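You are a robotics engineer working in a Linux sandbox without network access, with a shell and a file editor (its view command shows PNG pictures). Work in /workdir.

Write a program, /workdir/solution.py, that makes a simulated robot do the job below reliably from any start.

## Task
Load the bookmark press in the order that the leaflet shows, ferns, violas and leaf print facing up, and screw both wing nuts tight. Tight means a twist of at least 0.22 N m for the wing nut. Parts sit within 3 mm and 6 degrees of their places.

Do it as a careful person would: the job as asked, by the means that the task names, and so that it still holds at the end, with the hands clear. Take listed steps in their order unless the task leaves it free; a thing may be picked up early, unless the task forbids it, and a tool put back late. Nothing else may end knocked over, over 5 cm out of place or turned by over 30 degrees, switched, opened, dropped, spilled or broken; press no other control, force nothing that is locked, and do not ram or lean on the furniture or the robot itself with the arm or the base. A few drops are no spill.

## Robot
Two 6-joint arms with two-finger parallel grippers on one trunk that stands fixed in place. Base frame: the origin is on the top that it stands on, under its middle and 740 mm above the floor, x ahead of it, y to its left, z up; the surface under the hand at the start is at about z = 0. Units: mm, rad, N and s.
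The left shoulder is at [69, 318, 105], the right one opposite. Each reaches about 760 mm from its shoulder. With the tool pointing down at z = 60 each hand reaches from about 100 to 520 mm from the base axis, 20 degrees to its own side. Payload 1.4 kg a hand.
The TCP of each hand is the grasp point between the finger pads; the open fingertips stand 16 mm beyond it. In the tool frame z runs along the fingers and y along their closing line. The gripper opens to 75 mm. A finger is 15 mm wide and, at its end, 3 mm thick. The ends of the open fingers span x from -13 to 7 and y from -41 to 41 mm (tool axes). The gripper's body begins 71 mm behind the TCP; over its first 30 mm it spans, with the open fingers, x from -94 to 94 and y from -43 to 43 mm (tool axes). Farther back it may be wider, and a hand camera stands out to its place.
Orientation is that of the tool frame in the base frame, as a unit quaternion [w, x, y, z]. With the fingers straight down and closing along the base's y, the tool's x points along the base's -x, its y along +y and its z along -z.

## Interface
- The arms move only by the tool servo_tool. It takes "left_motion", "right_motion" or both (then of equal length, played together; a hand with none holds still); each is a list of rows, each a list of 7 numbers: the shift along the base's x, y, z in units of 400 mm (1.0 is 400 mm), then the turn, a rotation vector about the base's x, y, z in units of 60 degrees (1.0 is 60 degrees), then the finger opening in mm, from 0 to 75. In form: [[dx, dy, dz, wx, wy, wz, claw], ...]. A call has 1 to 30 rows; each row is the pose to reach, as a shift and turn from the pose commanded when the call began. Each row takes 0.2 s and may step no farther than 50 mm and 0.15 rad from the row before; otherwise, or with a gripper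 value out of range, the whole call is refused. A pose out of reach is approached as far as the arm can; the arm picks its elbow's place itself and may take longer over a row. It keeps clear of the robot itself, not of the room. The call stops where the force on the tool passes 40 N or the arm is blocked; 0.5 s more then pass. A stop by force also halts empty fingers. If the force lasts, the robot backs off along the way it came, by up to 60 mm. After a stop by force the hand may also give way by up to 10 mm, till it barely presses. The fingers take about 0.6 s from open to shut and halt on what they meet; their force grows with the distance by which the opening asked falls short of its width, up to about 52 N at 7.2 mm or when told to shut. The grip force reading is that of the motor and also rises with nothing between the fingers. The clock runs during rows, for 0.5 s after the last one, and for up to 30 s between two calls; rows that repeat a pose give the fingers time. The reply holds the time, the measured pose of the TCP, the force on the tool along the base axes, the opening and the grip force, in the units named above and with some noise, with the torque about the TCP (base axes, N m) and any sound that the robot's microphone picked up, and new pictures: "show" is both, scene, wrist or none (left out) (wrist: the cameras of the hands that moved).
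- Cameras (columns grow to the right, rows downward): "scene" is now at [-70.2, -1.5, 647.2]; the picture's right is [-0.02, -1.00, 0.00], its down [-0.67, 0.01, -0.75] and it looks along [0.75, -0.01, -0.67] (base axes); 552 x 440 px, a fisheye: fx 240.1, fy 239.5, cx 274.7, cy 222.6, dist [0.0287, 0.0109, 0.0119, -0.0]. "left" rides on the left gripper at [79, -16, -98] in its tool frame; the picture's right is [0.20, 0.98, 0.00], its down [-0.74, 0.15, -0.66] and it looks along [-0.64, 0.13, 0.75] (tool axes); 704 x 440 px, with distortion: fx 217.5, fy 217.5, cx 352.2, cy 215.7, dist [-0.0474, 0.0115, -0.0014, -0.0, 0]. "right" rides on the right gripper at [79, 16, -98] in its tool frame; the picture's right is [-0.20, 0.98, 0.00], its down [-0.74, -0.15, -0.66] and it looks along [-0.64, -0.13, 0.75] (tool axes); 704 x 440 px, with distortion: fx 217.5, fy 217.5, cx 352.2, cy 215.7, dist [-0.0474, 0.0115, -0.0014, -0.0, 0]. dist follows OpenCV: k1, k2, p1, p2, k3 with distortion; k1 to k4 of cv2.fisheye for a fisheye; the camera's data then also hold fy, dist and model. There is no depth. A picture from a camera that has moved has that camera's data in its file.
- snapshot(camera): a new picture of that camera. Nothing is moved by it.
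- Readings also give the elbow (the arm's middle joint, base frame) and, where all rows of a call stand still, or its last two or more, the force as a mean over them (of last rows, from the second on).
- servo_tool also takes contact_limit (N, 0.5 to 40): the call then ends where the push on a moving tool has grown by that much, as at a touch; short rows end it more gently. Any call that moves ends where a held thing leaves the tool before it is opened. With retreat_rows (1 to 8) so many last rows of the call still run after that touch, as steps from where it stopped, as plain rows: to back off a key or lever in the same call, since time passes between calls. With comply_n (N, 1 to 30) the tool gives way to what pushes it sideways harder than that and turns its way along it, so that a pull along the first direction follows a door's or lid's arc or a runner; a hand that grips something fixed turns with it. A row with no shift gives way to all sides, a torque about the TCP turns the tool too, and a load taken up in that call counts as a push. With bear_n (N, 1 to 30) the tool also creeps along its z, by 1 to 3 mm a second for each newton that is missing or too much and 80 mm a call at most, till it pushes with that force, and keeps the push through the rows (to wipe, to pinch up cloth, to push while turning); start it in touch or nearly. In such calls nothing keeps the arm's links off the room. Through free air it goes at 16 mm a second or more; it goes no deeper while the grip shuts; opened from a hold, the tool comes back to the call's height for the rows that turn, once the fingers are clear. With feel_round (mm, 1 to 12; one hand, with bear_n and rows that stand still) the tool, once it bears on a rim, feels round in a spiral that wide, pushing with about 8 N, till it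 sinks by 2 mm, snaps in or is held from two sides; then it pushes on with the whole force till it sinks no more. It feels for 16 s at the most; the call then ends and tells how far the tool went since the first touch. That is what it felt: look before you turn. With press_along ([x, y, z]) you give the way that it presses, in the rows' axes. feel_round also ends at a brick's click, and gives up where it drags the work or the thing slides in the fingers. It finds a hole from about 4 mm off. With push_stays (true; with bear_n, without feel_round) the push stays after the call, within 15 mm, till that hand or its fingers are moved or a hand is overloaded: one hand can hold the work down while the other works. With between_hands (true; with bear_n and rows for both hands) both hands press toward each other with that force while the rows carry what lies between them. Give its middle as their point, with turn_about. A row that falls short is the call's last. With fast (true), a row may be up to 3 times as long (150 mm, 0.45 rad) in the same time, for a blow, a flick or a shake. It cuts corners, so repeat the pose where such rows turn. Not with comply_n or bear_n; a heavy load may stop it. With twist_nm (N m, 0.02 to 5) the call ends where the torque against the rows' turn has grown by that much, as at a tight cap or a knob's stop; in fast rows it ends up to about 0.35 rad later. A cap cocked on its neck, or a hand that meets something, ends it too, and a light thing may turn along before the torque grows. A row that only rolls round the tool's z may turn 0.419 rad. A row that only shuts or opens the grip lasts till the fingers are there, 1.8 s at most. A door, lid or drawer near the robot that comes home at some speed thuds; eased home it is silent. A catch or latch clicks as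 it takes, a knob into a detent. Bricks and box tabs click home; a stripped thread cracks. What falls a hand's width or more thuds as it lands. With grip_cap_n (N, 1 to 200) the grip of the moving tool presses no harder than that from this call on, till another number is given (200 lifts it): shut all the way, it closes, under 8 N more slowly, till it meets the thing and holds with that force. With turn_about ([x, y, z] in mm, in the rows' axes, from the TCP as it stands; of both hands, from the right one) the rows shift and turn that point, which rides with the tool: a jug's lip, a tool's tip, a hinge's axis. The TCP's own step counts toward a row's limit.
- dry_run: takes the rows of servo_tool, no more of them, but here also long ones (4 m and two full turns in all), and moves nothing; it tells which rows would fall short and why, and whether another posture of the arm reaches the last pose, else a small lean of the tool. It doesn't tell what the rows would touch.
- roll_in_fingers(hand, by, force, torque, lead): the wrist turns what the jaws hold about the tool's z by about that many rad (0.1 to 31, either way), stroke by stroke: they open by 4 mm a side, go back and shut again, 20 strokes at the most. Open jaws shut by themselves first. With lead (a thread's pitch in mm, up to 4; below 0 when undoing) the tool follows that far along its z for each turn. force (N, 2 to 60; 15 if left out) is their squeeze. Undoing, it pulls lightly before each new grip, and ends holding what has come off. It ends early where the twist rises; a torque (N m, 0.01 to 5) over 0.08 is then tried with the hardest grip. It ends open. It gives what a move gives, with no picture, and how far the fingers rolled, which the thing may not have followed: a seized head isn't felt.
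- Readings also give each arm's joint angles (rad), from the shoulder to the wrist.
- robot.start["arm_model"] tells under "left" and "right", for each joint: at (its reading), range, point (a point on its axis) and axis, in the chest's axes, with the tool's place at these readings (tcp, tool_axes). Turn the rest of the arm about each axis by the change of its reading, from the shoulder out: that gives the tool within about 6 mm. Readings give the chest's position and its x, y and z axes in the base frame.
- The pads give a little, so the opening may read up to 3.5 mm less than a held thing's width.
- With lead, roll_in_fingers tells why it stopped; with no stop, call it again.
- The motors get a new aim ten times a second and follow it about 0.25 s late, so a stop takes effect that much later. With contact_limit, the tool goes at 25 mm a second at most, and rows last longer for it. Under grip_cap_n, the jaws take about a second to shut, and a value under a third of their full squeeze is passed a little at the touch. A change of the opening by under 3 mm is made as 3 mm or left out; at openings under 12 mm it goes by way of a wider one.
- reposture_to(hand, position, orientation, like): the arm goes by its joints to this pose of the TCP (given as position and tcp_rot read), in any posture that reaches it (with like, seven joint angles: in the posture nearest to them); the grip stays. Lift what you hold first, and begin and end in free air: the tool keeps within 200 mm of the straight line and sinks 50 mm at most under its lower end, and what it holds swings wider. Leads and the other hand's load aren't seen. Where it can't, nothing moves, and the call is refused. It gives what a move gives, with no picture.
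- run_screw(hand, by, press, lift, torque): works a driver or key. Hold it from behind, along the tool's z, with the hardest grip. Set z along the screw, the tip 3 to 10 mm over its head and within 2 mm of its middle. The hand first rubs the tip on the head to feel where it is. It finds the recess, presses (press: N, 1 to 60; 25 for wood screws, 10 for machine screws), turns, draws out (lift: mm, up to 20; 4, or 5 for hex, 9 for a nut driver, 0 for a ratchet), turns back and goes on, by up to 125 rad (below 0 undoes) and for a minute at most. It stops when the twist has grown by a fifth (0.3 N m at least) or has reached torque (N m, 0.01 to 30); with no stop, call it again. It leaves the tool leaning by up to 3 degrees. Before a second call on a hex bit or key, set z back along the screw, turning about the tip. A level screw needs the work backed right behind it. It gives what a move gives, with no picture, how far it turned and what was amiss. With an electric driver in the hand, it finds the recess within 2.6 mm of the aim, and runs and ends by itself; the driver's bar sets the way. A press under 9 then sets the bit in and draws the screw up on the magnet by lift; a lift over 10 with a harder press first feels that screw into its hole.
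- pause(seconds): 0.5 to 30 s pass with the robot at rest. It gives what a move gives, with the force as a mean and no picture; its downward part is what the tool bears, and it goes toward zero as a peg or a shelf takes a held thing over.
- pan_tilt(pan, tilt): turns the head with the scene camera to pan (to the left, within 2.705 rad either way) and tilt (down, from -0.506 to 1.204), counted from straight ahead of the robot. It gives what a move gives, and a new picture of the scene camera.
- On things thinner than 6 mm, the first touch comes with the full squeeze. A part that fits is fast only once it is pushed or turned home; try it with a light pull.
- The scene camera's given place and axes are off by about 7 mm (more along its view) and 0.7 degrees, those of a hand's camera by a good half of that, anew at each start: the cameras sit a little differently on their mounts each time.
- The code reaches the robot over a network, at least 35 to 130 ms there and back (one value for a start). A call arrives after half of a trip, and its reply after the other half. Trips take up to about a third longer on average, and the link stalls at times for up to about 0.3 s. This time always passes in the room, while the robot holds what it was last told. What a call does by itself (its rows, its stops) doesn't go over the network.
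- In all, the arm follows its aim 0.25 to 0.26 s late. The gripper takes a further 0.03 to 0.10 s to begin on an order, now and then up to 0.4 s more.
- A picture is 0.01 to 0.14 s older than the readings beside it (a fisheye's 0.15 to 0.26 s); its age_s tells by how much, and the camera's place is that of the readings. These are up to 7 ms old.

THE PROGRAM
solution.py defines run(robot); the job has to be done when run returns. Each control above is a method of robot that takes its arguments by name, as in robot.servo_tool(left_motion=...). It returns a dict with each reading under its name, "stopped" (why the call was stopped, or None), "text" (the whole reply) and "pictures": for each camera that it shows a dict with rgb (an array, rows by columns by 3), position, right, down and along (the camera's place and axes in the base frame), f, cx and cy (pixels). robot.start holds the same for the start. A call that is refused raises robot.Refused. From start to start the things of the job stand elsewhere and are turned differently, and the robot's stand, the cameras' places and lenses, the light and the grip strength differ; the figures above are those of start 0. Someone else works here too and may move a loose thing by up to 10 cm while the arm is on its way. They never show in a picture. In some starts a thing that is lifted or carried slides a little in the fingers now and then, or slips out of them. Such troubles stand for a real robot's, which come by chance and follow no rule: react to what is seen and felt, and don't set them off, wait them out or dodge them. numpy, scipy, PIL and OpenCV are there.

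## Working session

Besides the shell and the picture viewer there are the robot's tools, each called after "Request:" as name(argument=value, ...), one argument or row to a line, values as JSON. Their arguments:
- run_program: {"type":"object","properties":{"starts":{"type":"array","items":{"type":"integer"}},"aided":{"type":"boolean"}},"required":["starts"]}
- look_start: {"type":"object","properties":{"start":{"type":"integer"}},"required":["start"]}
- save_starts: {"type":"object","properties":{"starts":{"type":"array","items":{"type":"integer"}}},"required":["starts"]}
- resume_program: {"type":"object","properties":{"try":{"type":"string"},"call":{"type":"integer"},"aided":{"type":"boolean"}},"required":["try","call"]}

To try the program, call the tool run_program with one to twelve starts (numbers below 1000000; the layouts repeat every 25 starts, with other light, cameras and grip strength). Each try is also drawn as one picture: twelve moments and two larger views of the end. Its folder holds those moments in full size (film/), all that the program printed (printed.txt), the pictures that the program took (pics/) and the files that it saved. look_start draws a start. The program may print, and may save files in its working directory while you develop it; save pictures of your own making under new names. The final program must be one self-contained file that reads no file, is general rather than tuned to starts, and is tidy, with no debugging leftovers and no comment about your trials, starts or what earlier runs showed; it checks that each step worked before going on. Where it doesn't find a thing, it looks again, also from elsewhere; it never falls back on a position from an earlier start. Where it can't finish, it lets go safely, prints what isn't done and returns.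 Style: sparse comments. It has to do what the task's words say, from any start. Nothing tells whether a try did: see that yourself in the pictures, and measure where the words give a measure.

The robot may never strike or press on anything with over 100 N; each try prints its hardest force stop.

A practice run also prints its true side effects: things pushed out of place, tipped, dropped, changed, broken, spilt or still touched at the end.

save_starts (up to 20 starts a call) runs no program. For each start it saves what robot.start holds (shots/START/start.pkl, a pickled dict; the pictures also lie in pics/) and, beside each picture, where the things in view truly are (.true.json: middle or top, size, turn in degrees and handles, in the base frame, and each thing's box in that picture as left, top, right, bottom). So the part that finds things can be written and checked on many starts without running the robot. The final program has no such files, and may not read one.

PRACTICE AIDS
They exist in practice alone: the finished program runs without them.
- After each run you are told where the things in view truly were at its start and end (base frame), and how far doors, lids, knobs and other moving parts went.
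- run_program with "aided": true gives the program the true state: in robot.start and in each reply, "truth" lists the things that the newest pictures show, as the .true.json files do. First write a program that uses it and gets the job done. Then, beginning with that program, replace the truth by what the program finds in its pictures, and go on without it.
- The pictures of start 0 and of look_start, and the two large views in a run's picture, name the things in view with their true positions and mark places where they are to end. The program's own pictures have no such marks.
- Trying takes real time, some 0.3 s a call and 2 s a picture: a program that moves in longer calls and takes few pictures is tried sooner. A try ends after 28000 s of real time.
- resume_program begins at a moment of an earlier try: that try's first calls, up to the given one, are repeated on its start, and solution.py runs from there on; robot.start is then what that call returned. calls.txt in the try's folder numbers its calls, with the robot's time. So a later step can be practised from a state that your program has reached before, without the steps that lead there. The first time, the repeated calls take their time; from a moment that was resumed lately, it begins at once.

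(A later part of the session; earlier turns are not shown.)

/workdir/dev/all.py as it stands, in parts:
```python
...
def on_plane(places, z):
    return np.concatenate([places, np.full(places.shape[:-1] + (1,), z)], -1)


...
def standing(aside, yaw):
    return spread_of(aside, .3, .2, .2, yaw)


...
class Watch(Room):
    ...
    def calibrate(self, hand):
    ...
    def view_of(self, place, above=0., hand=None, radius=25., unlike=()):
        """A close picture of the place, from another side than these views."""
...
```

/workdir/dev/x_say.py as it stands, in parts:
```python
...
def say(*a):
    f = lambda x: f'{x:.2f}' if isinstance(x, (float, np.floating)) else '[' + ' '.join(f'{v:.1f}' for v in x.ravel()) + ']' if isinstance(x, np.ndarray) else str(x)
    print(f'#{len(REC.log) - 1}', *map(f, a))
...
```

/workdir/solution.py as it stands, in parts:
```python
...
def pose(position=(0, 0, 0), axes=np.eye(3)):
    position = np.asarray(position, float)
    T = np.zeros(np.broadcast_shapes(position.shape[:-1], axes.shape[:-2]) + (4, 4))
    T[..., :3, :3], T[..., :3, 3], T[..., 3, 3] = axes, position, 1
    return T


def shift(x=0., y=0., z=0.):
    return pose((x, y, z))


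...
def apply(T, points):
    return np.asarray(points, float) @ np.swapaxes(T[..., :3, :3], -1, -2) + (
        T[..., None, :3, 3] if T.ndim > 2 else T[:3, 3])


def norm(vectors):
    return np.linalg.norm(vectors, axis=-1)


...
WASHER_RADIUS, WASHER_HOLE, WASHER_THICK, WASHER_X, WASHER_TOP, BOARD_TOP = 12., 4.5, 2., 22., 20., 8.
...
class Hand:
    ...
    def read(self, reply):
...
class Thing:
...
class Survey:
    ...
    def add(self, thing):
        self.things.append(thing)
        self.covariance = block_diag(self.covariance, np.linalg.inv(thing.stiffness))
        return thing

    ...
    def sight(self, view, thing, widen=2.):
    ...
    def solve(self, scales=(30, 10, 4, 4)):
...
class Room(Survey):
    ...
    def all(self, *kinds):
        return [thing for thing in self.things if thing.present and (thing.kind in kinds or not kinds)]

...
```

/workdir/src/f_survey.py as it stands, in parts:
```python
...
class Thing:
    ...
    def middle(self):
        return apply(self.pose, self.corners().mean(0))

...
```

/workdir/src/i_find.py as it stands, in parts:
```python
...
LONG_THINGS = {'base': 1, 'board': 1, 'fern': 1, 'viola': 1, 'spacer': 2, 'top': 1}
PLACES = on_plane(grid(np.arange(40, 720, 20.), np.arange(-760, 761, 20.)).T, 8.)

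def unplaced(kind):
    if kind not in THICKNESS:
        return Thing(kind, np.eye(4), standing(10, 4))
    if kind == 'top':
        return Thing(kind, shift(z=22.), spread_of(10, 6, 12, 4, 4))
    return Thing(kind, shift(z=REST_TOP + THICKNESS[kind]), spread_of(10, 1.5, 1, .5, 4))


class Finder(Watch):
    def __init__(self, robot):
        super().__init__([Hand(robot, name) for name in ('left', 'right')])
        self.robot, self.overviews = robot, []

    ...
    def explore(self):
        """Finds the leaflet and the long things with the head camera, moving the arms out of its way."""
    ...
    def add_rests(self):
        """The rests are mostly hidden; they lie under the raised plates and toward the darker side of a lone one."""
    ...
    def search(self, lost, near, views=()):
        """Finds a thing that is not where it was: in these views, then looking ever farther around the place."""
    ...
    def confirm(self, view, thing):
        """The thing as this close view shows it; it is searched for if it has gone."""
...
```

```bash
cd /workdir && cat dev/x_exp.py dev/e7.py dev/e9.py dev/x_truth.py dev/x_say.py dev/tail_log.py dev/build.py
```

```text
class Exp(Plates):
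    def on_stud(self, grasp, side, yaw, z):
        return self.base.pose @ shift(side * STUD_X, 0, z) @ turn(Z, yaw) @ inv(grasp)

    def stud_yaw(self, hand, grasp, side, z):
        yaws = np.arange(36) * 10 * DEG; tools = self.on_stud(grasp, side, yaws, z); q = hand.joints(tools)
        merit = np.minimum(joint_room(q), .25) - .05 * abs(q[:, 5]) - 9 * (self.clearance(hand, q, 50, [self.base]) < 8)
        return yaws[np.argmax(merit)]

    def pick(self, hand, thing, tool, opening, force):
        hand.opening = opening + 10
        self.travel(hand, hand.raised(thing.pose @ tool, 40), [thing.pose @ tool])
        was = thing.pose; view = self.look(hand)
        say('hover', thing.kind, view.fits[thing] and view.fits[thing].score, view.astray.get(thing), log6(inv(was) @ thing.pose) * D6)
        target = thing.pose @ tool; hand.opening = opening
        a = hand.creep(target, (16, 10, 5, 2, 0), [(0, 0, TIP)]); b = (hand.tool() - target)[2, 3]
        hand.grip(0, grip_cap_n=force)
        say('grip', a, b, hand.gap, hand.reply[hand.name + '_grasp_force'])
        hand.held, hand.grasp, thing.present = thing, inv(hand.tool()) @ thing.pose, False
        hand.glide(shift(z=14) @ target, hand.raised(target, 35), step=12.)
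        before = hand.grasp; view = self.look(hand)
        say('held', view.held.score, log6(inv(before) @ hand.grasp) * D6, hand.gap)

    def washer(self, hand, side):
        w = self.all('washer')[0]
        yaw, pitch = grid(np.arange(24) * 15 * DEG, np.arange(-24, 25, 8) * DEG)
        tools = turn(Z, yaw) @ shift(z=-5) @ downward(0, pitch) @ shift(z=-TIP); q = hand.joints(w.pose @ tools)
        merit = np.minimum(joint_room(q), .2) - .2 * abs(pitch) - .02 * abs(q[:, 5]) - 9 * (self.clearance(hand, q, 36, [w]) < 3)
        self.pick(hand, w, tools[np.argmax(merit)], 36, 12)
        yaw = self.stud_yaw(hand, hand.grasp, side, STUD_TOP + 10)
        view = self.view_press(hand, self.on_stud(hand.grasp, side, yaw, STUD_TOP + 5))
        over = self.on_stud(hand.grasp, side, yaw, STUD_TOP + 2)
        a = hand.creep(over, APPROACH, apply(hand.grasp, [(0, 0, -2)]), early=3); b = (hand.tool() - over)[2, 3]
        hand.nudge(-(b + 6.5) * Z, 2.); before = hand.grasp; view = self.look(hand)
        say('insert', a, b, apply(inv(self.base.pose) @ hand.tool() @ hand.grasp, [0, 0, -2]), view.held.score, log6(inv(before) @ hand.grasp) * D6, hand.force)
        hand.grip(38); hand.held = None
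        hand.glide(shift(z=20) @ hand.aimed(), hand.raised(hand.aimed(), 40)); self.look(hand)

    def upright(self, hand):
        n = self.all('nut')[0]
        if n.pose[2, 1] < 0: n.pose = n.prior = n.pose @ turn(Z, np.pi)
        end, tilt = grid((0, np.pi), np.arange(0, 41, 5) * DEG)
        tools = shift(z=WING_WIDEST) @ turn(X, tilt - np.pi / 2) @ turn(Z, end + np.pi / 2) @ DOWN @ shift(z=4.5 - TIP)
        q = hand.joints(n.pose @ tools); c = self.clearance(hand, q, 54, [n])
        merit = np.minimum(joint_room(q), .1) * 5 + tilt - 9 * (c < .3) - 9 * (joint_room(q) < .03); k = np.argmax(merit); say('tilt', tilt[k] / DEG, end[k], c[k], merit[k])
        self.pick(hand, n, tools[k], 54, 15)
        x, y, yaw, short = self.random.uniform((150, -400, -np.pi, 0), (450, 0, np.pi, 25 * DEG), (1500, 4)).T
        lean = np.sign((inv(hand.grasp))[1, 2]) * -1
        places = pose(np.c_[x, y, HUB_RADIUS * np.sin(short) + .3]) @ turn(Z, yaw) @ turn(X, short * lean)
        tools = places @ inv(hand.grasp); q = hand.joints(tools); ok = np.flatnonzero(joint_room(q) > .1)[:400]
        around = np.min([box_distance(apply(inv(t.pose), places[ok, :3, 3]), *b) for t in self.all() for b in t.boxes], 0)
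        merit = -short[ok] - 9 * (self.clearance(hand, q[ok], 54) < 3) + np.minimum(around, 50) / 30; k = ok[np.argmax(merit)]
        say('spot', places[k, :3, 3], short[k] / DEG, merit.max(), np.arccos(-tools[k, 2, 2]) / DEG)
        self.travel(hand, hand.raised(tools[k], 30)); self.look(hand); tool = places[k] @ inv(hand.grasp)
        hand.creep(tool, (10, 5, 2, 0), [(0, 0, TIP)]); hand.grip(56); hand.held = None
        hand.glide(shift(z=30) @ tool @ shift(z=-10))
        n = self.add(Thing('nut', level(x[k], y[k], 0, yaw[k]), [4, 4, .3, .5 * DEG, .5 * DEG, 8 * DEG])); view = self.look(hand)
        say('stood', view.fits[n].score, log6(inv(n.prior) @ n.pose) * D6)
        return n

    def take_nut(self, hand, n):
        tools = turn(Z, np.array([-1, 1]) * np.pi / 2) @ shift(z=7) @ DOWN @ shift(z=-TIP)
        self.pick(hand, n, tools[np.argmin(abs(hand.joints(n.pose @ tools)[:, 5]))], 54, 20)

    def nut_on(self, hand, side):
        yaws = np.arange(72) * 5 * DEG; q = hand.joints(self.on_stud(hand.grasp, side, yaws, STUD_TOP)); yaw = yaws[np.argmin(abs(q[:, 5] + 1.57))]
        view = self.view_press(hand, self.on_stud(hand.grasp, side, yaw, STUD_TOP + 5))
        over = self.on_stud(hand.grasp, side, yaw, STUD_TOP)
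        a = hand.creep(over, APPROACH, apply(hand.grasp, [(0, 0, 0)]), early=3); b = (hand.tool() - over)[2, 3]
        hand.nudge(-(b + 5) * Z, 2.); before = hand.grasp; view = self.look(hand)
        say('insert', a, b, log6(inv(self.base.pose) @ hand.tool() @ hand.grasp) * D6, view.held.score, log6(inv(before) @ hand.grasp) * D6, hand.force)

    def twist(self, hand, side, angle, sink, **k):
        c = self.base.pose @ shift(side * STUD_X); t = np.linspace(0, 1, 30)
        return hand.run(hand.paced(hand.joints(c @ along_z(-sink * t) @ turn(Z, -angle * t) @ inv(c) @ hand.aimed()), 20), **k)

def setup(robot, height):
    global J
    robot.start['pictures'] = {n: robot.snapshot(camera=n)['pictures'][n] for n in ('left', 'right')} if 'left' not in robot.start['pictures'] or 'right' not in robot.start['pictures'] else robot.start['pictures']
    J = Exp([Hand(robot, n) for n in ('left', 'right')]); seen = {}
    def gather():
        for t in REC.truth or []:
            if t['size'][0] in (200, 24) and t['foot_top_z'][0] > 17: continue
            if not any(k[0] == t['name'] and norm(np.subtract(k[1], t['centre'])) < 15 for k in seen): seen[(t['name'], tuple(t['centre']))] = t
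    gather(); robot.pan_tilt(pan=-.3, tilt=1.2); gather(); from_truth(J, list(seen.values()), .3)
    J.height = height; J.base.model, J.base.boxes = press_edges(height), press_boxes(height)
    return J

def run(robot):
    robot.start.update(robot.pause(seconds=.5) | dict(pictures={}))
    J = setup(robot, 46.); h = J.hands[1]; h.glide(shift(0, 0, 40) @ h.aimed(), opening=75)
    n = [n for n in J.all('nut') if n.pose[0, 3] < 300][0]; n.present = False
    J.tour(h, J.all('base', 'board'), 6); side = 1
    z, yaw = 54.5, yaw_of(inv(J.base.pose) @ n.pose)
    def tool(z, yaw): return J.base.pose @ shift(side * STUD_X) @ along_z(z + 7.) @ turn(Z, yaw + np.pi / 2) @ DOWN @ shift(z=-TIP)
    yaw += np.pi * np.argmin([abs(h.joints(tool(z, yaw + k * np.pi))[5] + 1.57) for k in (0, 1)])
    h.opening = 60; J.travel(h, tool(z + 30, yaw)); t = np.linspace(0, 1, 30); h.glide(tool(z, yaw), step=10)
    for k in range(14):
        old = J.base; old.present = False; new = J.add(Thing('base', old.pose, [2, 2, .3, .2 * DEG, .2 * DEG, DEG])); new.model, new.boxes = old.model, old.boxes
        v = J.look(h); c = J.base.pose @ shift(side * STUD_X)
        f = locate(v, nut_edges, c @ level(0, 0, z, yaw), [1, 1, 1.5, DEG, DEG, 15 * DEG]); l = inv(c) @ f.pose
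        say('nut', f.score, l[:3, 3], wrap(yaw_of(l) - yaw) / DEG, 'base', v.fits[new].score, log6(inv(old.pose) @ new.pose) * D6, 'q6', h.q[5])
        z = l[2, 3]; d = wrap(yaw_of(l) - yaw); yaw += d
        h.run([h.joints(tool(z, yaw))]); h.grip(0, grip_cap_n=30)
        ok = h.run(h.paced(h.joints(tool(z - 1 - t * 1.6, yaw - np.pi * t)), 20), twist_nm=.3)
        say('   turn', ok, h.gap, (inv(c) @ h.tool())[:3, 3], h.force, h.torque * 10, h.reply['stopped'] or '')
        if not ok: print(h.reply['text']); break
        h.grip(60); z -= .62
        h.run(h.paced(h.joints(tool(z + 0 * t, yaw - np.pi * t[::-1])), 20))
K = np.array([80, 80, 80, 10, 10, 10.])
def jac(q, foot):
    T = forward(q, foot)[0]; Ts = forward(q + np.eye(6) * 1e-4, foot)[0]
    return np.c_[(Ts[:, :3, 3] - T[:3, 3]) / 1000, log6(pose(axes=Ts[:, :3, :3] @ T[:3, :3].T))[:, 3:]] / 1e-4
def run(robot):
    robot.start.update(robot.pause(seconds=.5) | dict(pictures={}))
    robot.start['pictures'] = {n: robot.snapshot(camera=n)['pictures'][n] for n in ('right',)}
    h = Hand(robot, 'right'); h.opening = 60
    def tr():
        robot.snapshot(camera='right'); out = {}
        for t in REC.truth:
            if t['name'] == 'wing nut' and t['centre'][2] > 30: out['n'] = (t['yaw'], t['foot_top_z'][0], t['tilt'])
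            if 'base' in t['name']: out['b'] = t['yaw']
        return '%.0f b%.0f z%.0f t%.0f' % ((out['n'][0] - out['b']) % -360, out['b'], *out['n'][1:]) if 'n' in out and 'b' in out else ''
    h.grip(0, grip_cap_n=200); T0 = h.tool(); q0 = h.q.copy()
    def cmd(a, F):
        q = h.joints(T0 @ turn(Z, a)); return q + jac(q, h.foot)[:, :3] @ (T0[:3, 2] * F) / K
    def angle(): return wrap(yaw_of(inv(T0) @ h.tool()))
    a = 0
    for F, way, n in ((32, 1, 20), (25, -1, 24), (25, 1, 24), (25, -1, 24), (32, 1, 24), (32, -1, 24), (20, 1, 24)):
        h.run(np.linspace(h.aim, cmd(a, F), 4)[1:], rest=1); ts = []; fs = []
        for k in range(n):
            a += way * 2.5 * DEG; ok = h.run([cmd(a, F)], rest=0); ts.append(round(h.torque[2] * 100)); fs.append(h.force[2])
            if not ok: print(h.reply['stopped']); break
        print(F, way, round(np.mean(fs)), '|', *ts, '|', h.torque[:2], (inv(T0) @ h.tool())[:3, 3].round(1), tr())
        h.run(np.linspace(h.aim, cmd(a, 0), 4)[1:]); h.grip(50); h.grip(0)


FLAT = np.array([10, 10, .3, .2 * DEG, .2 * DEG, 3 * DEG])
def from_truth(job, truth, noise=1., seed=0):
    rng = np.random.default_rng(seed); rests = [t for t in truth if 'rest' in t['name']]
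    for t in truth:
        n = t['name']; c = np.array(t['centre'], float); yaw = t['yaw'] * DEG; sp = FLAT; T = level(c[0], c[1], 0, yaw)
        if 'base' in n: k = 'base'
        elif 'rest' in n:
            for y in ((-72, 0, 72) if 'blotter' in n else (-32, 32)): job.add(Thing('rest', T @ turn(Z, np.pi / 2) @ shift(y=y), FLAT))
            continue
        elif 'blotter' in n or 'spacer' in n: k = n.split()[0].replace('corrugated', 'spacer'); T = T @ shift(z=c[2] + 2)
        elif n == 'wing nut board': k = 'board'
        elif n == 'wide washer': k = 'washer'; T = T @ shift(z=c[2] + 1); sp = np.array([10, 10, .3, .5 * DEG, .5 * DEG, .1 * DEG])
        elif n == 'leaflet': k = 'leaflet'; T = T @ shift(y=-96) @ LEAFLET_LEAN; sp = np.array([10, 5, 8, .7 * DEG, 2 * DEG, DEG])
        elif n == 'press top board':
            k = 'top'; T = level(*c, yaw); sp = np.array([10, 10, 4, 6 * DEG, 3 * DEG, 3 * DEG])
            if t['tilt']:
                h = t['foot_top_z'][1] - t['foot_top_z'][0]; a = t['tilt'] * DEG
                r = min(rests, key=lambda r: norm(np.array(r['centre']) - c))['centre'] if rests else c + 1; l = apply(inv(T), r)
                ph = min(np.linspace(0, np.pi / 2, 30), key=lambda p: abs(np.sin(a) * (200 * np.cos(p) + 50 * np.sin(p)) + 12 * np.cos(a) - h))
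                up = np.array([np.sign(l[0]) * np.cos(ph), np.sign(l[1]) * np.sin(ph), 0]); T = T @ pose(axes=rot(np.cross(up, Z) * a))
            T = T @ shift(z=6)
        elif n == 'wing nut' and t['tilt'] < 20: k = 'nut'; T = T @ shift(z=t['foot_top_z'][0]); sp = FLAT
        elif n == 'wing nut': k = 'nut'; T = level(c[0], c[1], 8.4, yaw) @ turn(X, np.pi / 2) @ shift(z=-10.5); sp = np.array([10, .5, 10, 3 * DEG, 6 * DEG, 10 * DEG])
        else: continue
        d = level(*(rng.normal(size=2) * 3 * noise), 0, 0)
        th = job.add(Thing(k, d @ T, sp)); th.true = T
def all_truth(n):
    import json
    out = {}
    for c in ('scene', 'left', 'right'):
        for t in json.load(open(f'/workdir/shots/{n}/pics/000_{c}.true.json'))['things']: out[(t['name'], tuple(t['centre']))] = t
    return list(out.values())


D6 = np.array([1, 1, 1, 57.3, 57.3, 57.3]); NOTES = dict(moves=[])
def say(*a):
    f = lambda x: f'{x:.2f}' if isinstance(x, (float, np.floating)) else '[' + ' '.join(f'{v:.1f}' for v in x.ravel()) + ']' if isinstance(x, np.ndarray) else str(x)
    print(f'#{len(REC.log) - 1}', *map(f, a))
_hand_run = Hand.run
def _logged_run(s, path, *a, **k):
    q0, a0 = s.q.copy(), s.aim.copy(); r = _hand_run(s, path, *a, **k); NOTES['moves'].append((s.name, q0, a0, np.array(path), s.q.copy(), r, bool(s.held))); return r
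Hand.run = _logged_run


# ---- dev only
import pickle, time, traceback
np.set_printoptions(precision=2, suppress=True, linewidth=170)
class Recorder:
    def __init__(s, robot):
        s._r = robot; s.start = robot.start; s.Refused = robot.Refused; s.log = []; s.n = 0; s.truth = robot.start.get('truth'); s.keep('start', {}, robot.start)
    def keep(s, name, args, r):
        if r.get('truth'): s.truth = r['truth']
        r = dict(r); r['pictures'] = {c: dict(p, rgb=cv2.imencode('.png', p['rgb'])[1]) for c, p in r.get('pictures', {}).items()}
        s.log.append((name, args, r))
    def __getattr__(s, name):
        def call(**args):
            r = getattr(s._r, name)(**args); s.keep(name, args, r); return r
        return call
_run = run
def run(robot):
    global REC
    rec = REC = Recorder(robot); t = time.process_time()
    try: _run(rec)
    finally:
        NOTES['source'] = open('solution.py').read(); pickle.dump((rec.log, NOTES), open('log.pkl', 'wb')); print('cpu', round(time.process_time() - t))
import sys,glob
parts=sorted(glob.glob('/workdir/src/*.py'))+sys.argv[1:]
if len(sys.argv)>1: parts.append('/workdir/dev/tail_log.py')
open('/workdir/solution.py','w').write(''.join(open(f).read() for f in parts).rstrip()+'\n')
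```

```bash
cd /workdir && cat dev/replay.py dev/lib.py dev/v3.py dev/t17.py
```

```text
"""replay(run, source): runs the program offline on the logged replies; returns its globals and the frames of the traceback"""
import pickle,cv2,sys,os,traceback,numpy as np,io,contextlib
class End(BaseException): pass
class Replay:
    class Refused(Exception): pass
    def __init__(s,log,until): s.log=log;s.i=0;s.start=log[0][2];s.until=until
    def __getattr__(s,name):
        def call(**a):
            s.i+=1
            if s.i>=min(len(s.log),s.until) or s.log[s.i][0]!=name: raise End(f'{s.i} {name}')
            if name=='servo_tool':
                k=[k for k in a if 'motion' in k][0];b=s.log[s.i][1].get(k)
                if b is None or abs(np.array(a[k][-1])-b[-1])[:6].max()>s.tol: raise End(f'{s.i} differs')
            return s.log[s.i][2]
        return call
    tol=.01
def replay(run,source=None,until=10**9,quiet=True):
    log,notes=pickle.load(open(f'/workdir/runs/{run}/log.pkl','rb'))
    for n,a,r in log:
        for p in r['pictures'].values(): p['rgb']=cv2.imdecode(p['rgb'],1)
    src=open(source).read() if source else notes['source'];G={'__name__':'sol'};open('/workdir/dev/_sol.py','w').write(src);exec(compile(src,'/workdir/dev/_sol.py','exec'),G)
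    rec=G['REC']=G['Recorder'](Replay(log,until));rec.keep=lambda n,a,r:(setattr(rec,'truth',r.get('truth') or rec.truth),rec.log.append((n,a,r)));F={}
    try:
        with contextlib.redirect_stdout(io.StringIO() if quiet else sys.stdout): G['_run'](rec)
    except BaseException as e:
        print('ended:',repr(e));tb=e.__traceback__
        while tb: F[tb.tb_frame.f_code.co_name]=dict(tb.tb_frame.f_locals);tb=tb.tb_next
    G['log']=log
    return G,F
import glob,pickle,sys,time,json
exec(compile(''.join(open(f).read() for f in sorted(glob.glob('/workdir/src/*.py'))),'/workdir/dev/all.py','exec'))
open('/workdir/dev/all.py','w').write(''.join(open(f).read() for f in sorted(glob.glob('/workdir/src/*.py'))))
np.set_printoptions(precision=2,suppress=True,linewidth=170)
D6=np.array([1,1,1,57.3,57.3,57.3])
def load(run):
    log,notes=pickle.load(open(f'/workdir/runs/{run}/log.pkl','rb'))
    for n,a,r in log:
        for p in r['pictures'].values(): p['rgb']=cv2.imdecode(p['rgb'],1)
    return log,notes
class Fake:
    def __init__(s,log): s.start=log[0][2]
def cal(n):
    d=pickle.load(open(f'/workdir/dev/cal{n}.pkl','rb'));vs=[]
    for x in d['views']:
        v=View(x['lens'],x['camera']);v.tool=x['tool'];v.open=x['open'].astype(np.float32);vs.append(v)
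    return d['truth'],d['things'],vs
def zoom(v,T,size,px=300,lines=(),gain=None):
    "virtual pinhole camera aimed at T's origin, covering size mm"
    c=v.camera[:3,3];z=unit(T[:3,3]-c);d=norm(T[:3,3]-c);x=unit(np.cross(z,Z)) if abs(z[2])<.99 else X;y=np.cross(z,x)
    g=(np.arange(px)-px/2+.5)*size/px;P=T[:3,3]+g[None,:,None]*x+g[:,None,None]*y
    w=v.project(np.eye(4),P.reshape(-1,3)).reshape(px,px,2).astype(np.float32)
    im=cv2.remap(v.raw,w,None,cv2.INTER_CUBIC);im=(im*(gain or 235/np.percentile(im,99.5))).clip(0,255).astype(np.uint8)[...,::-1].copy()
    for L in lines:
        p=apply(T,L)-c;uv=np.c_[p@x,p@y]/(p@z)[:,None]*d*px/size+px/2-.5
        if len(L)>30:
            for q in uv: cv2.circle(im,tuple(q.round().astype(int)),1,(0,255,0),-1)
        else: cv2.polylines(im,[(uv*16).astype(np.int32)],False,(0,255,0),1,cv2.LINE_AA,4)
    return im
def sheet(ims,cols,out='/workdir/a.png'):
    ims=list(ims)
    while len(ims)%cols: ims.append(ims[0]*0)
    cv2.imwrite(out,np.vstack([np.hstack(ims[i:i+cols]) for i in range(0,len(ims),cols)]))
def seen(v,T): return sample(v.open,v.project(T,np.zeros((1,3))))[0]>.99 and (inv(v.camera)@T)[2,3]>20
def wire(lo,hi):
    c=box_corners(lo,hi);return [c[[0,1,3,2,0,4,5,7,6,4]],c[[1,5]],c[[3,7]],c[[2,6]]]
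def rectify(v,T,half,px,gain=None):
    g=(np.arange(px)-px/2+.5)*2*half/px;P=np.stack([*np.meshgrid(g,-g),np.zeros((px,px))],-1)
    im=cv2.remap(v.raw,v.project(T,P.reshape(-1,3)).reshape(px,px,2).astype(np.float32),None,cv2.INTER_CUBIC)
    return (im*(gain or 235/np.percentile(im,99.5))).clip(0,255).astype(np.uint8)[...,::-1].copy()
from lib import *
exec(open('x_truth.py').read())
class R: pass
def scene(n):
    r=R();r.start=pickle.load(open(f'../shots/{n}/start.pkl','rb'));J=Room([Hand(r,k) for k in('left','right')]);from_truth(J,all_truth(n),0)
    v=View(r.start['pictures']['scene'])
    for h in J.hands:
        c,rad=h.balls(h.q,75);v.hide_balls(c,rad+8);v.hide_balls([h.foot,h.foot*[1,1,.3]],[55,65])
    return J,v
if __name__=='__main__':
    ims=[]
    for n in range(25):
        J,v=scene(n);t=time.time();f=find_leaflet(v);t1=time.time();L=J.all('leaflet')[0]
        s=f'{n} leaf {f.score:.2f} {f.share:.2f} {norm(f.pose[:3,3]-L.pose[:3,3]):.0f} {wrap(yaw_of(f.pose)-yaw_of(L.pose))/DEG:.0f} |'
        v.hide(f.pose,box_corners((-215,-152,0),(215,152,0)));Rs=rectangles(v);t2=time.time()
        for t_ in J.all('fern','viola','spacer','top','base','board'):
            d=[k for k,T in enumerate(Rs) if norm(T[:2,3]-t_.pose[:2,3])<32 and abs(wrap(yaw_of(T)-yaw_of(t_.pose),np.pi))<.2]
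            s+=f' {t_.kind[:3]} {d[0] if d else "-"}({v.outline(t_.model,t_.pose)[4]:.1f})'
        print(s,f'{t1-t:.1f} {t2-t1:.1f}')
        if n in(0,2,6,10,12,14):
            im=(v.raw*230/np.percentile(v.raw,99)*(.55+.45*v.open[...,None])).clip(0,255).astype(np.uint8)[...,::-1].copy()
            for T in Rs[:12]: cv2.polylines(im,[v.project(T,[(-100,-25,0),(100,-25,0),(100,25,0),(-100,25,0)]).astype(np.int32)],True,(0,255,0),1)
            ims.append(im)
    sheet(ims,3)
from lib import *
exec(open('x_truth.py').read())
class R: pass
def job(n,cls=None):
    r=R();r.start=pickle.load(open(f'../shots/{n}/start.pkl','rb'));J=(cls or Plates)([Hand(r,k) for k in('left','right')]);from_truth(J,all_truth(n),0);return J
if __name__=='__main__':
  for n in range(25):
    J=job(n);s=''
    for p in J.all('spacer','top','fern'):
        end,off,pitch,lean=grid((0,np.pi),np.arange(-90,91,10),np.arange(-30,31,6)*DEG,np.arange(-30,31,1.5)*DEG)
        tools=turn(Z,end)@pose(np.c_[-off,0*off,-(3.5+25*abs(np.sin(lean)))])@downward(0,pitch,lean)@shift(z=-TIP)
        ok=np.any([(joint_room(h.joints(p.pose@tools))>.02)&(joint_room(h.joints(shift(z=10)@p.pose@tools))>.02) for h in J.hands],0)
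        m=lambda sel: abs(lean[ok&sel]).min()/DEG if (ok&sel).any() else 99
        if m(abs(off)<35)>3: s+=f' {p.kind} mid {m(abs(off)<35):.0f} end {m(abs(off)>75):.0f};'
    for side in (-1,1):
        yaw=np.arange(72)*5*DEG;best=[]
        for h in J.hands:
            T=J.base.pose@shift(side*82,0,58)@turn(Z,yaw)@DOWN@shift(z=-TIP);q=h.joints(T);ok=(joint_room(q)>.03)&(joint_room(h.joints(shift(z=22)@T))>.01)&(J.clearance(h,q,56,J.all('base','fern','viola','spacer','top'))>6)
            best.append(ok.sum()*5)
        s+=f' stud{best}'
    for t in J.all('nut','washer'): s+=f' {t.kind[0]}{min(norm(t.pose[:2,3]-h.foot[:2]) for h in J.hands):.0f}'
    print(n,s)
```

View /workdir/maps.png

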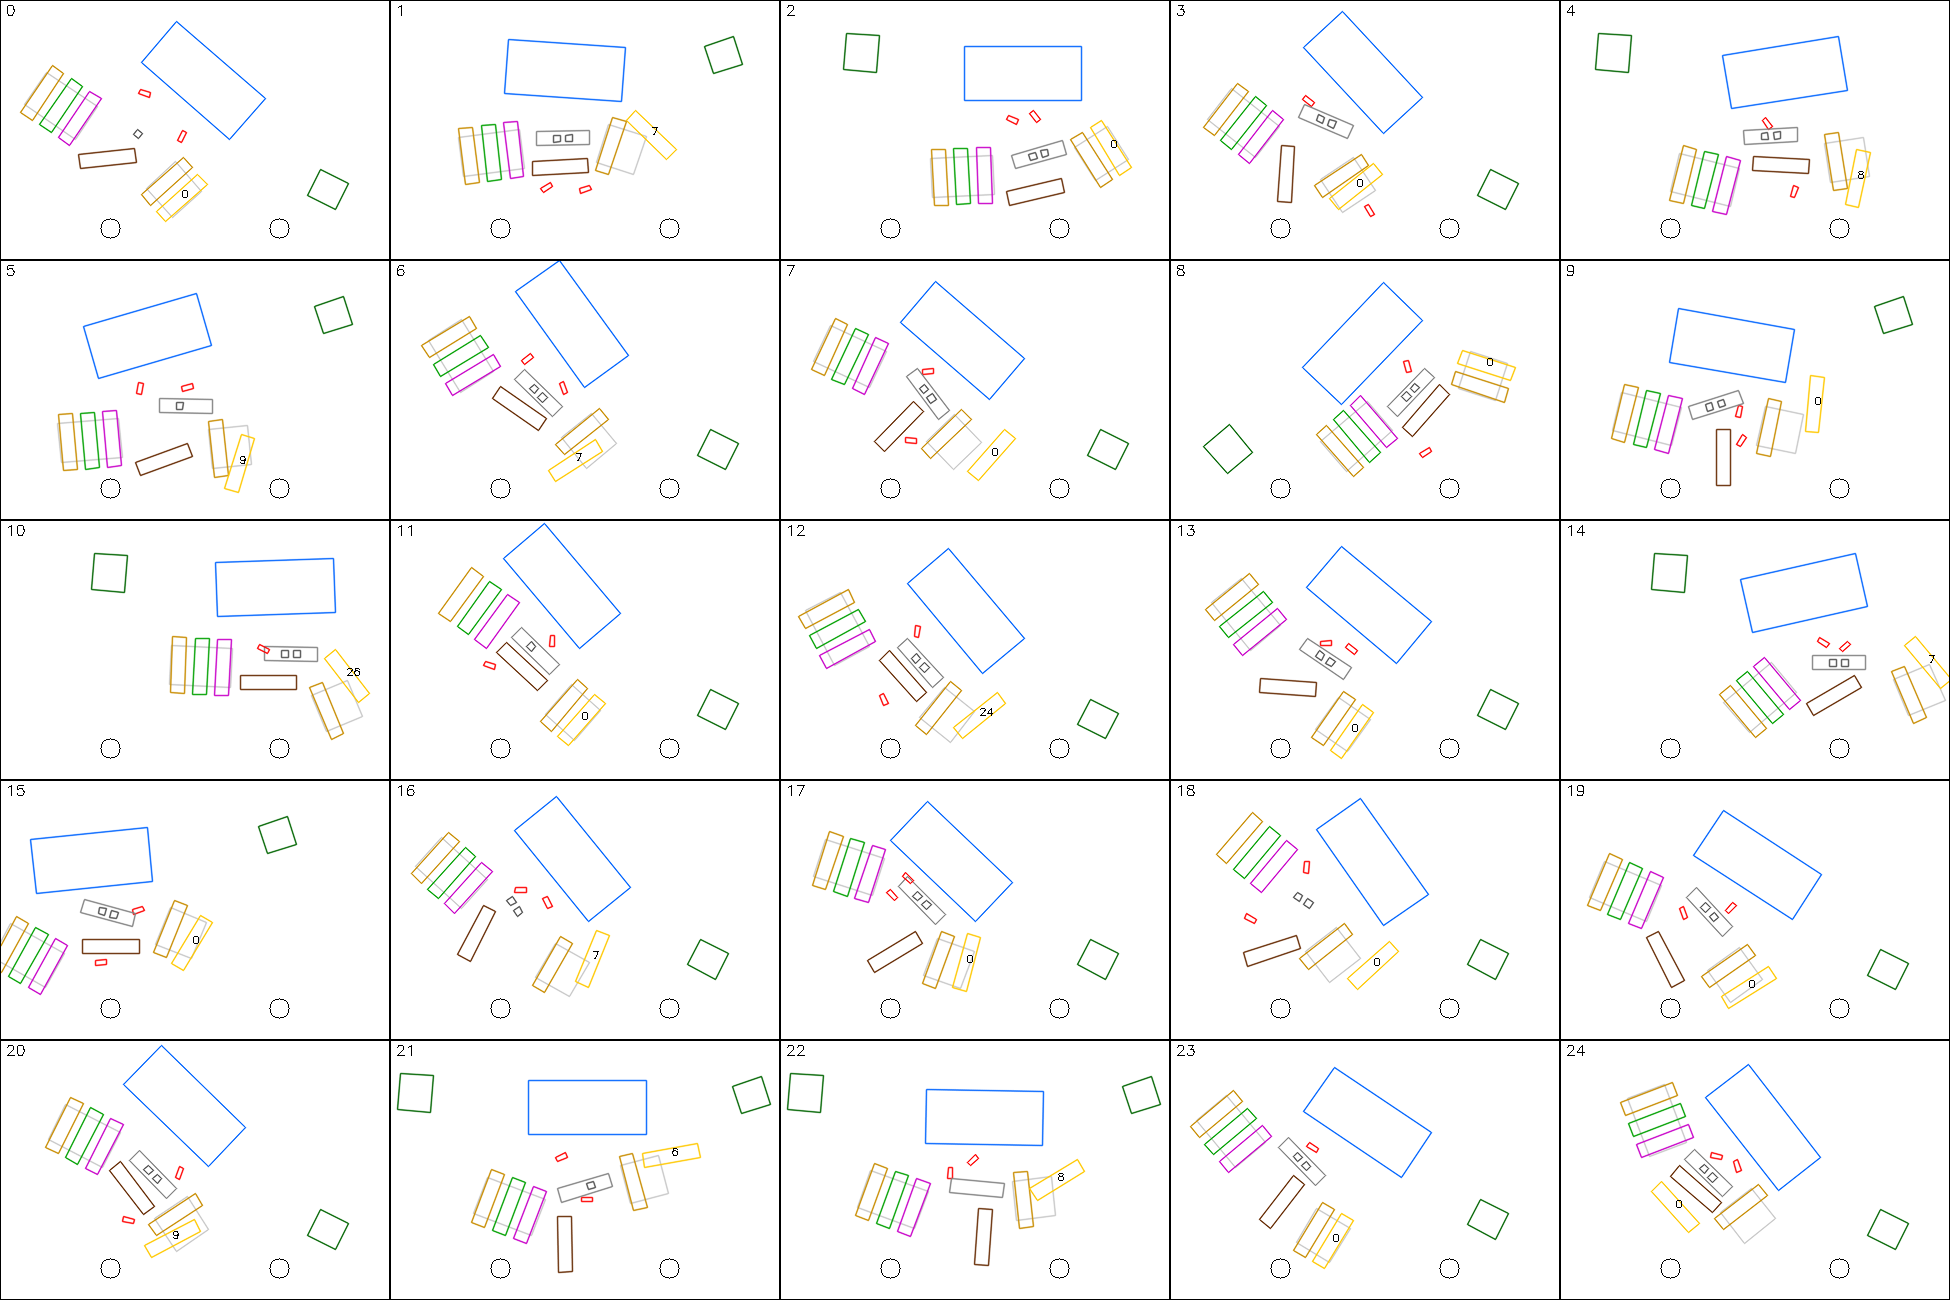

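View /workdir/start0/pics/000_scene.png

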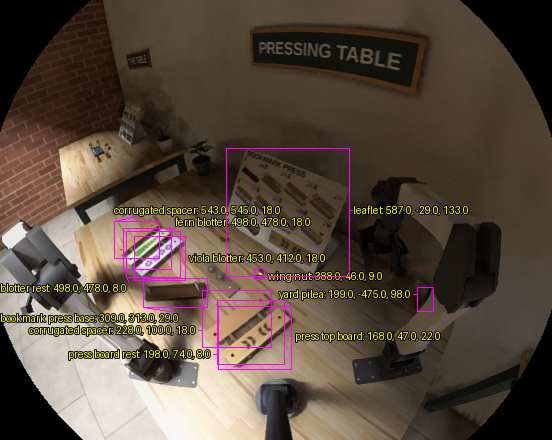

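```bash
cd /workdir && ls runs; ls runs/021* | head; cat dev/v7.py dev/v8.py dev/mont.py; nproc; free -g
```

```text
002_start1
004_start1
005_start26
006_start26
006_start51
006_start76
007_start0
007_start2
007_start4
007_start5
007_start8
007_start9
008_start2
009_start2
010_start2
010_start3
011_start2
012_start2
013_start2
014_start2
015_start2
016_start2
017_start2
018_start2
019_start2
020_start2
021_start2
calls.txt
film
film.png
log.pkl
pics
printed.txt
solution.py
from lib import *
exec(open('x_truth.py').read())
class JJ:
    def __init__(s): s.things=[]
    def add(s,t): s.things.append(t); return t
def truths(n):
    j=JJ();from_truth(j,all_truth(n),0);return j.things
if __name__=='__main__':
  rows=[]
  for n in (0,2,4,5,8,9):
    truth,things,vs=cal(n);ims=[[],[]]
    for t in [t for t in truths(n) if t.kind=='nut']:
        c=t.pose@shift(z=10);ok=sorted([v for v in vs if seen(v,c)],key=lambda v:norm(v.eye(c)))
        for v in ([ok[0],ok[len(ok)//6],ok[len(ok)//3],ok[len(ok)//2],ok[-len(ok)//4]] if len(ok)>4 else []):
            im=zoom(v,c,70,130);tn=tones(blur(im[...,::-1].astype(np.float32),1.5));b=-(tn[...,2]-np.median(tn[...,2]))
            cv2.putText(im,str(int(norm(v.eye(c)))),(2,12),0,.4,(0,255,0));ims[0].append(im);ims[1].append(cv2.cvtColor((64+b*300).clip(0,255).astype(np.uint8),cv2.COLOR_GRAY2BGR))
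    for k in (0,1): rows+= (ims[k]+[np.zeros((130,130,3),np.uint8)]*10)[:10]
  sheet(rows[:80],10)
from v3 import *
for n in range(28):
    J,v=scene(n);v.hide_balls([(0,0,z) for z in range(0,400,30)],[36]*14);L=J.all('leaflet')[0];v.hide(L.pose,box_corners((-232,-152,0),(232,170,0)))
    t0=time.time();F=long_things(v,[unplaced(k) for k in LONG_THINGS]);s=f'{n}';used=set()
    for t in J.all(*LONG_THINGS):
        m=[(f[0],i) for i,f in enumerate(F) if f[1].kind==t.kind and norm(f[2][:2,3]-t.pose[:2,3])<30 and abs(wrap(yaw_of(f[2])-yaw_of(t.pose),np.pi))<.15];used|={i for _,i in m}
        sh=v.outline(t.model,t.pose)[4]
        if m: s+=f' {t.kind[:2]}{max(m)[0]*100:.0f}'
        elif sh>.6: s+=f' {t.kind[:2]}MISS({sh:.1f})'
    print(s,'| false',*[f'{f[1].kind[:2]}{f[0]*100:.0f}'+('*' if any(norm(f[2][:2,3]-t.pose[:2,3])<60 and t.kind==f[1].kind for t in J.things) else '') for i,f in enumerate(F) if i not in used and f[0]>.2])
print(time.time()-t0)
import sys,cv2,numpy as np,glob
# mont.py out cols scale files...  (file may end in :x0,y0,x1,y1)
out,cols,sc=sys.argv[1],int(sys.argv[2]),float(sys.argv[3]);ims=[]
for f in sys.argv[4:]:
    crop=None
    if ':' in f: f,c=f.split(':');crop=list(map(int,c.split(',')))
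    im=cv2.imread(f)
    if crop: im=im[crop[1]:crop[3],crop[0]:crop[2]]
    im=cv2.resize(im,None,fx=sc,fy=sc,interpolation=cv2.INTER_CUBIC if sc>1 else cv2.INTER_AREA)
    cv2.putText(im,f.split('/')[-1][:-4],(3,14),0,.45,(0,255,255),1);ims.append(im)
H=max(i.shape[0] for i in ims);W=max(i.shape[1] for i in ims)
ims=[np.pad(i,((0,H-i.shape[0]),(0,W-i.shape[1]),(0,0))) for i in ims]
while len(ims)%cols: ims.append(ims[0]*0)
cv2.imwrite(out,np.vstack([np.hstack(ims[i:i+cols]) for i in range(0,len(ims),cols)]))
2
               total        used        free      shared  buff/cache   available
Mem:               3           0           3           0           0           3
Swap:              0           0           0
```

```bash
cd /workdir && cat >> src/i_find.py <<'EOF'

    def gather(self, kind, views=()):
        """Searches till as many loose things of this kind are known as there are."""
        while len(self.all(kind)) < self.loose[kind]:
            gone = [thing for thing in self.things if thing.kind == kind and not thing.present]
            anchors = gone[-1:] or self.all(*NEIGHBOURS[kind]) or self.all()
            self.search(gone[-1] if gone else unplaced(kind), np.mean([t.middle() for t in anchors], 0), views)

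    def take_stock(self):
        self.explore()
        self.calibrate(min(self.hands, key=lambda hand: sum(norm(t.middle() - hand.foot) for t in self.all())))
        for thing in self.all(*LONG_THINGS):
            if sum(thing in view.sightings for view in self.views) < 2:
                with suppress(Trouble):
                    self.confirm(self.view_of(thing.middle(), 15., radius=70.), thing)
        for kind in LONG_THINGS:
            self.gather(kind)
        self.add_rests()
        for x in (-WASHER_X, WASHER_X):
            washer = self.add(Thing('washer', self.all('board')[0].pose @ shift(x, 0, WASHER_TOP), standing(1.5, .1)))
            for view in self.views:
                view.things.append(washer)
                self.sight(view, washer)
        self.solve()
        self.gather('nut', self.overviews + self.views)
EOF
python3 - <<'EOF'
p='/workdir/src/i_find.py';s=open(p).read()
s=s.replace("PLACES = on_plane(","NEIGHBOURS = {'base': ('board',), 'board': ('base',), 'fern': ('viola',), 'viola': ('fern',), 'spacer': ('fern', 'top'),\n              'top': ('spacer',), 'washer': ('board',), 'nut': ('board', 'base')}\nPLACES = on_plane(",1)
s=s.replace("self.robot, self.overviews = robot, []","self.robot, self.overviews, self.loose = robot, [], dict(LONG_THINGS, washer=2, nut=2)")
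open(p,'w').write(s)
EOF
cat > dev/x_score.py <<'EOF'


NAMES = {'bookmark press base': 'base', 'fern blotter': 'fern', 'viola blotter': 'viola', 'corrugated spacer': 'spacer', 'press top board': 'top', 'wing nut board': 'board', 'wide washer': 'washer', 'wing nut': 'nut', 'leaflet': 'leaflet'}
def true_things():
    out = []
    for n, a, r in REC.log:
        for t in r.get('truth') or []:
            if t['name'] in NAMES:
                out = [o for o in out if o['name'] != t['name'] or norm(np.subtract(o['centre'], t['centre'])) > 20] + [t]
    return out
def score(J):
    T = true_things(); s = ''
    for t in J.all(*set(NAMES.values()) - {'leaflet'}):
        m = t.middle(); d = [norm(m[:2] - o['centre'][:2]) for o in T if NAMES[o['name']] == t.kind] or [999]
        s += f' {t.kind[:2]}{min(d):.0f}'
    return s
EOF
cat > dev/e11.py <<'EOF'


_search = Finder.search
def _s(s, lost, near, views=()):
    r = _search(s, lost, near, views); say('search', lost.kind, near, '->', r.middle()); return r
Finder.search = _s
_explore = Finder.explore
def _e(s):
    _explore(s); say('explored', len(s.overviews), score(s))
Finder.explore = _e
def run(robot):
    global J
    J = Finder(robot)
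    try: J.take_stock()
    except Trouble as e: say('TROUBLE', e)
    say(len(J.views), [h.calibrated for h in J.hands], score(J))
    for n in J.all('nut'): say('nut', n.pose[2, :3] * 57.3, apply(n.pose, 5 * Z), sum(n in v.sightings for v in J.views))
EOF
python3 dev/build.py dev/x_say.py dev/x_score.py dev/e11.py && python3 -c "import ast;ast.parse(open('solution.py').read())"
```

```text
(no output)
```

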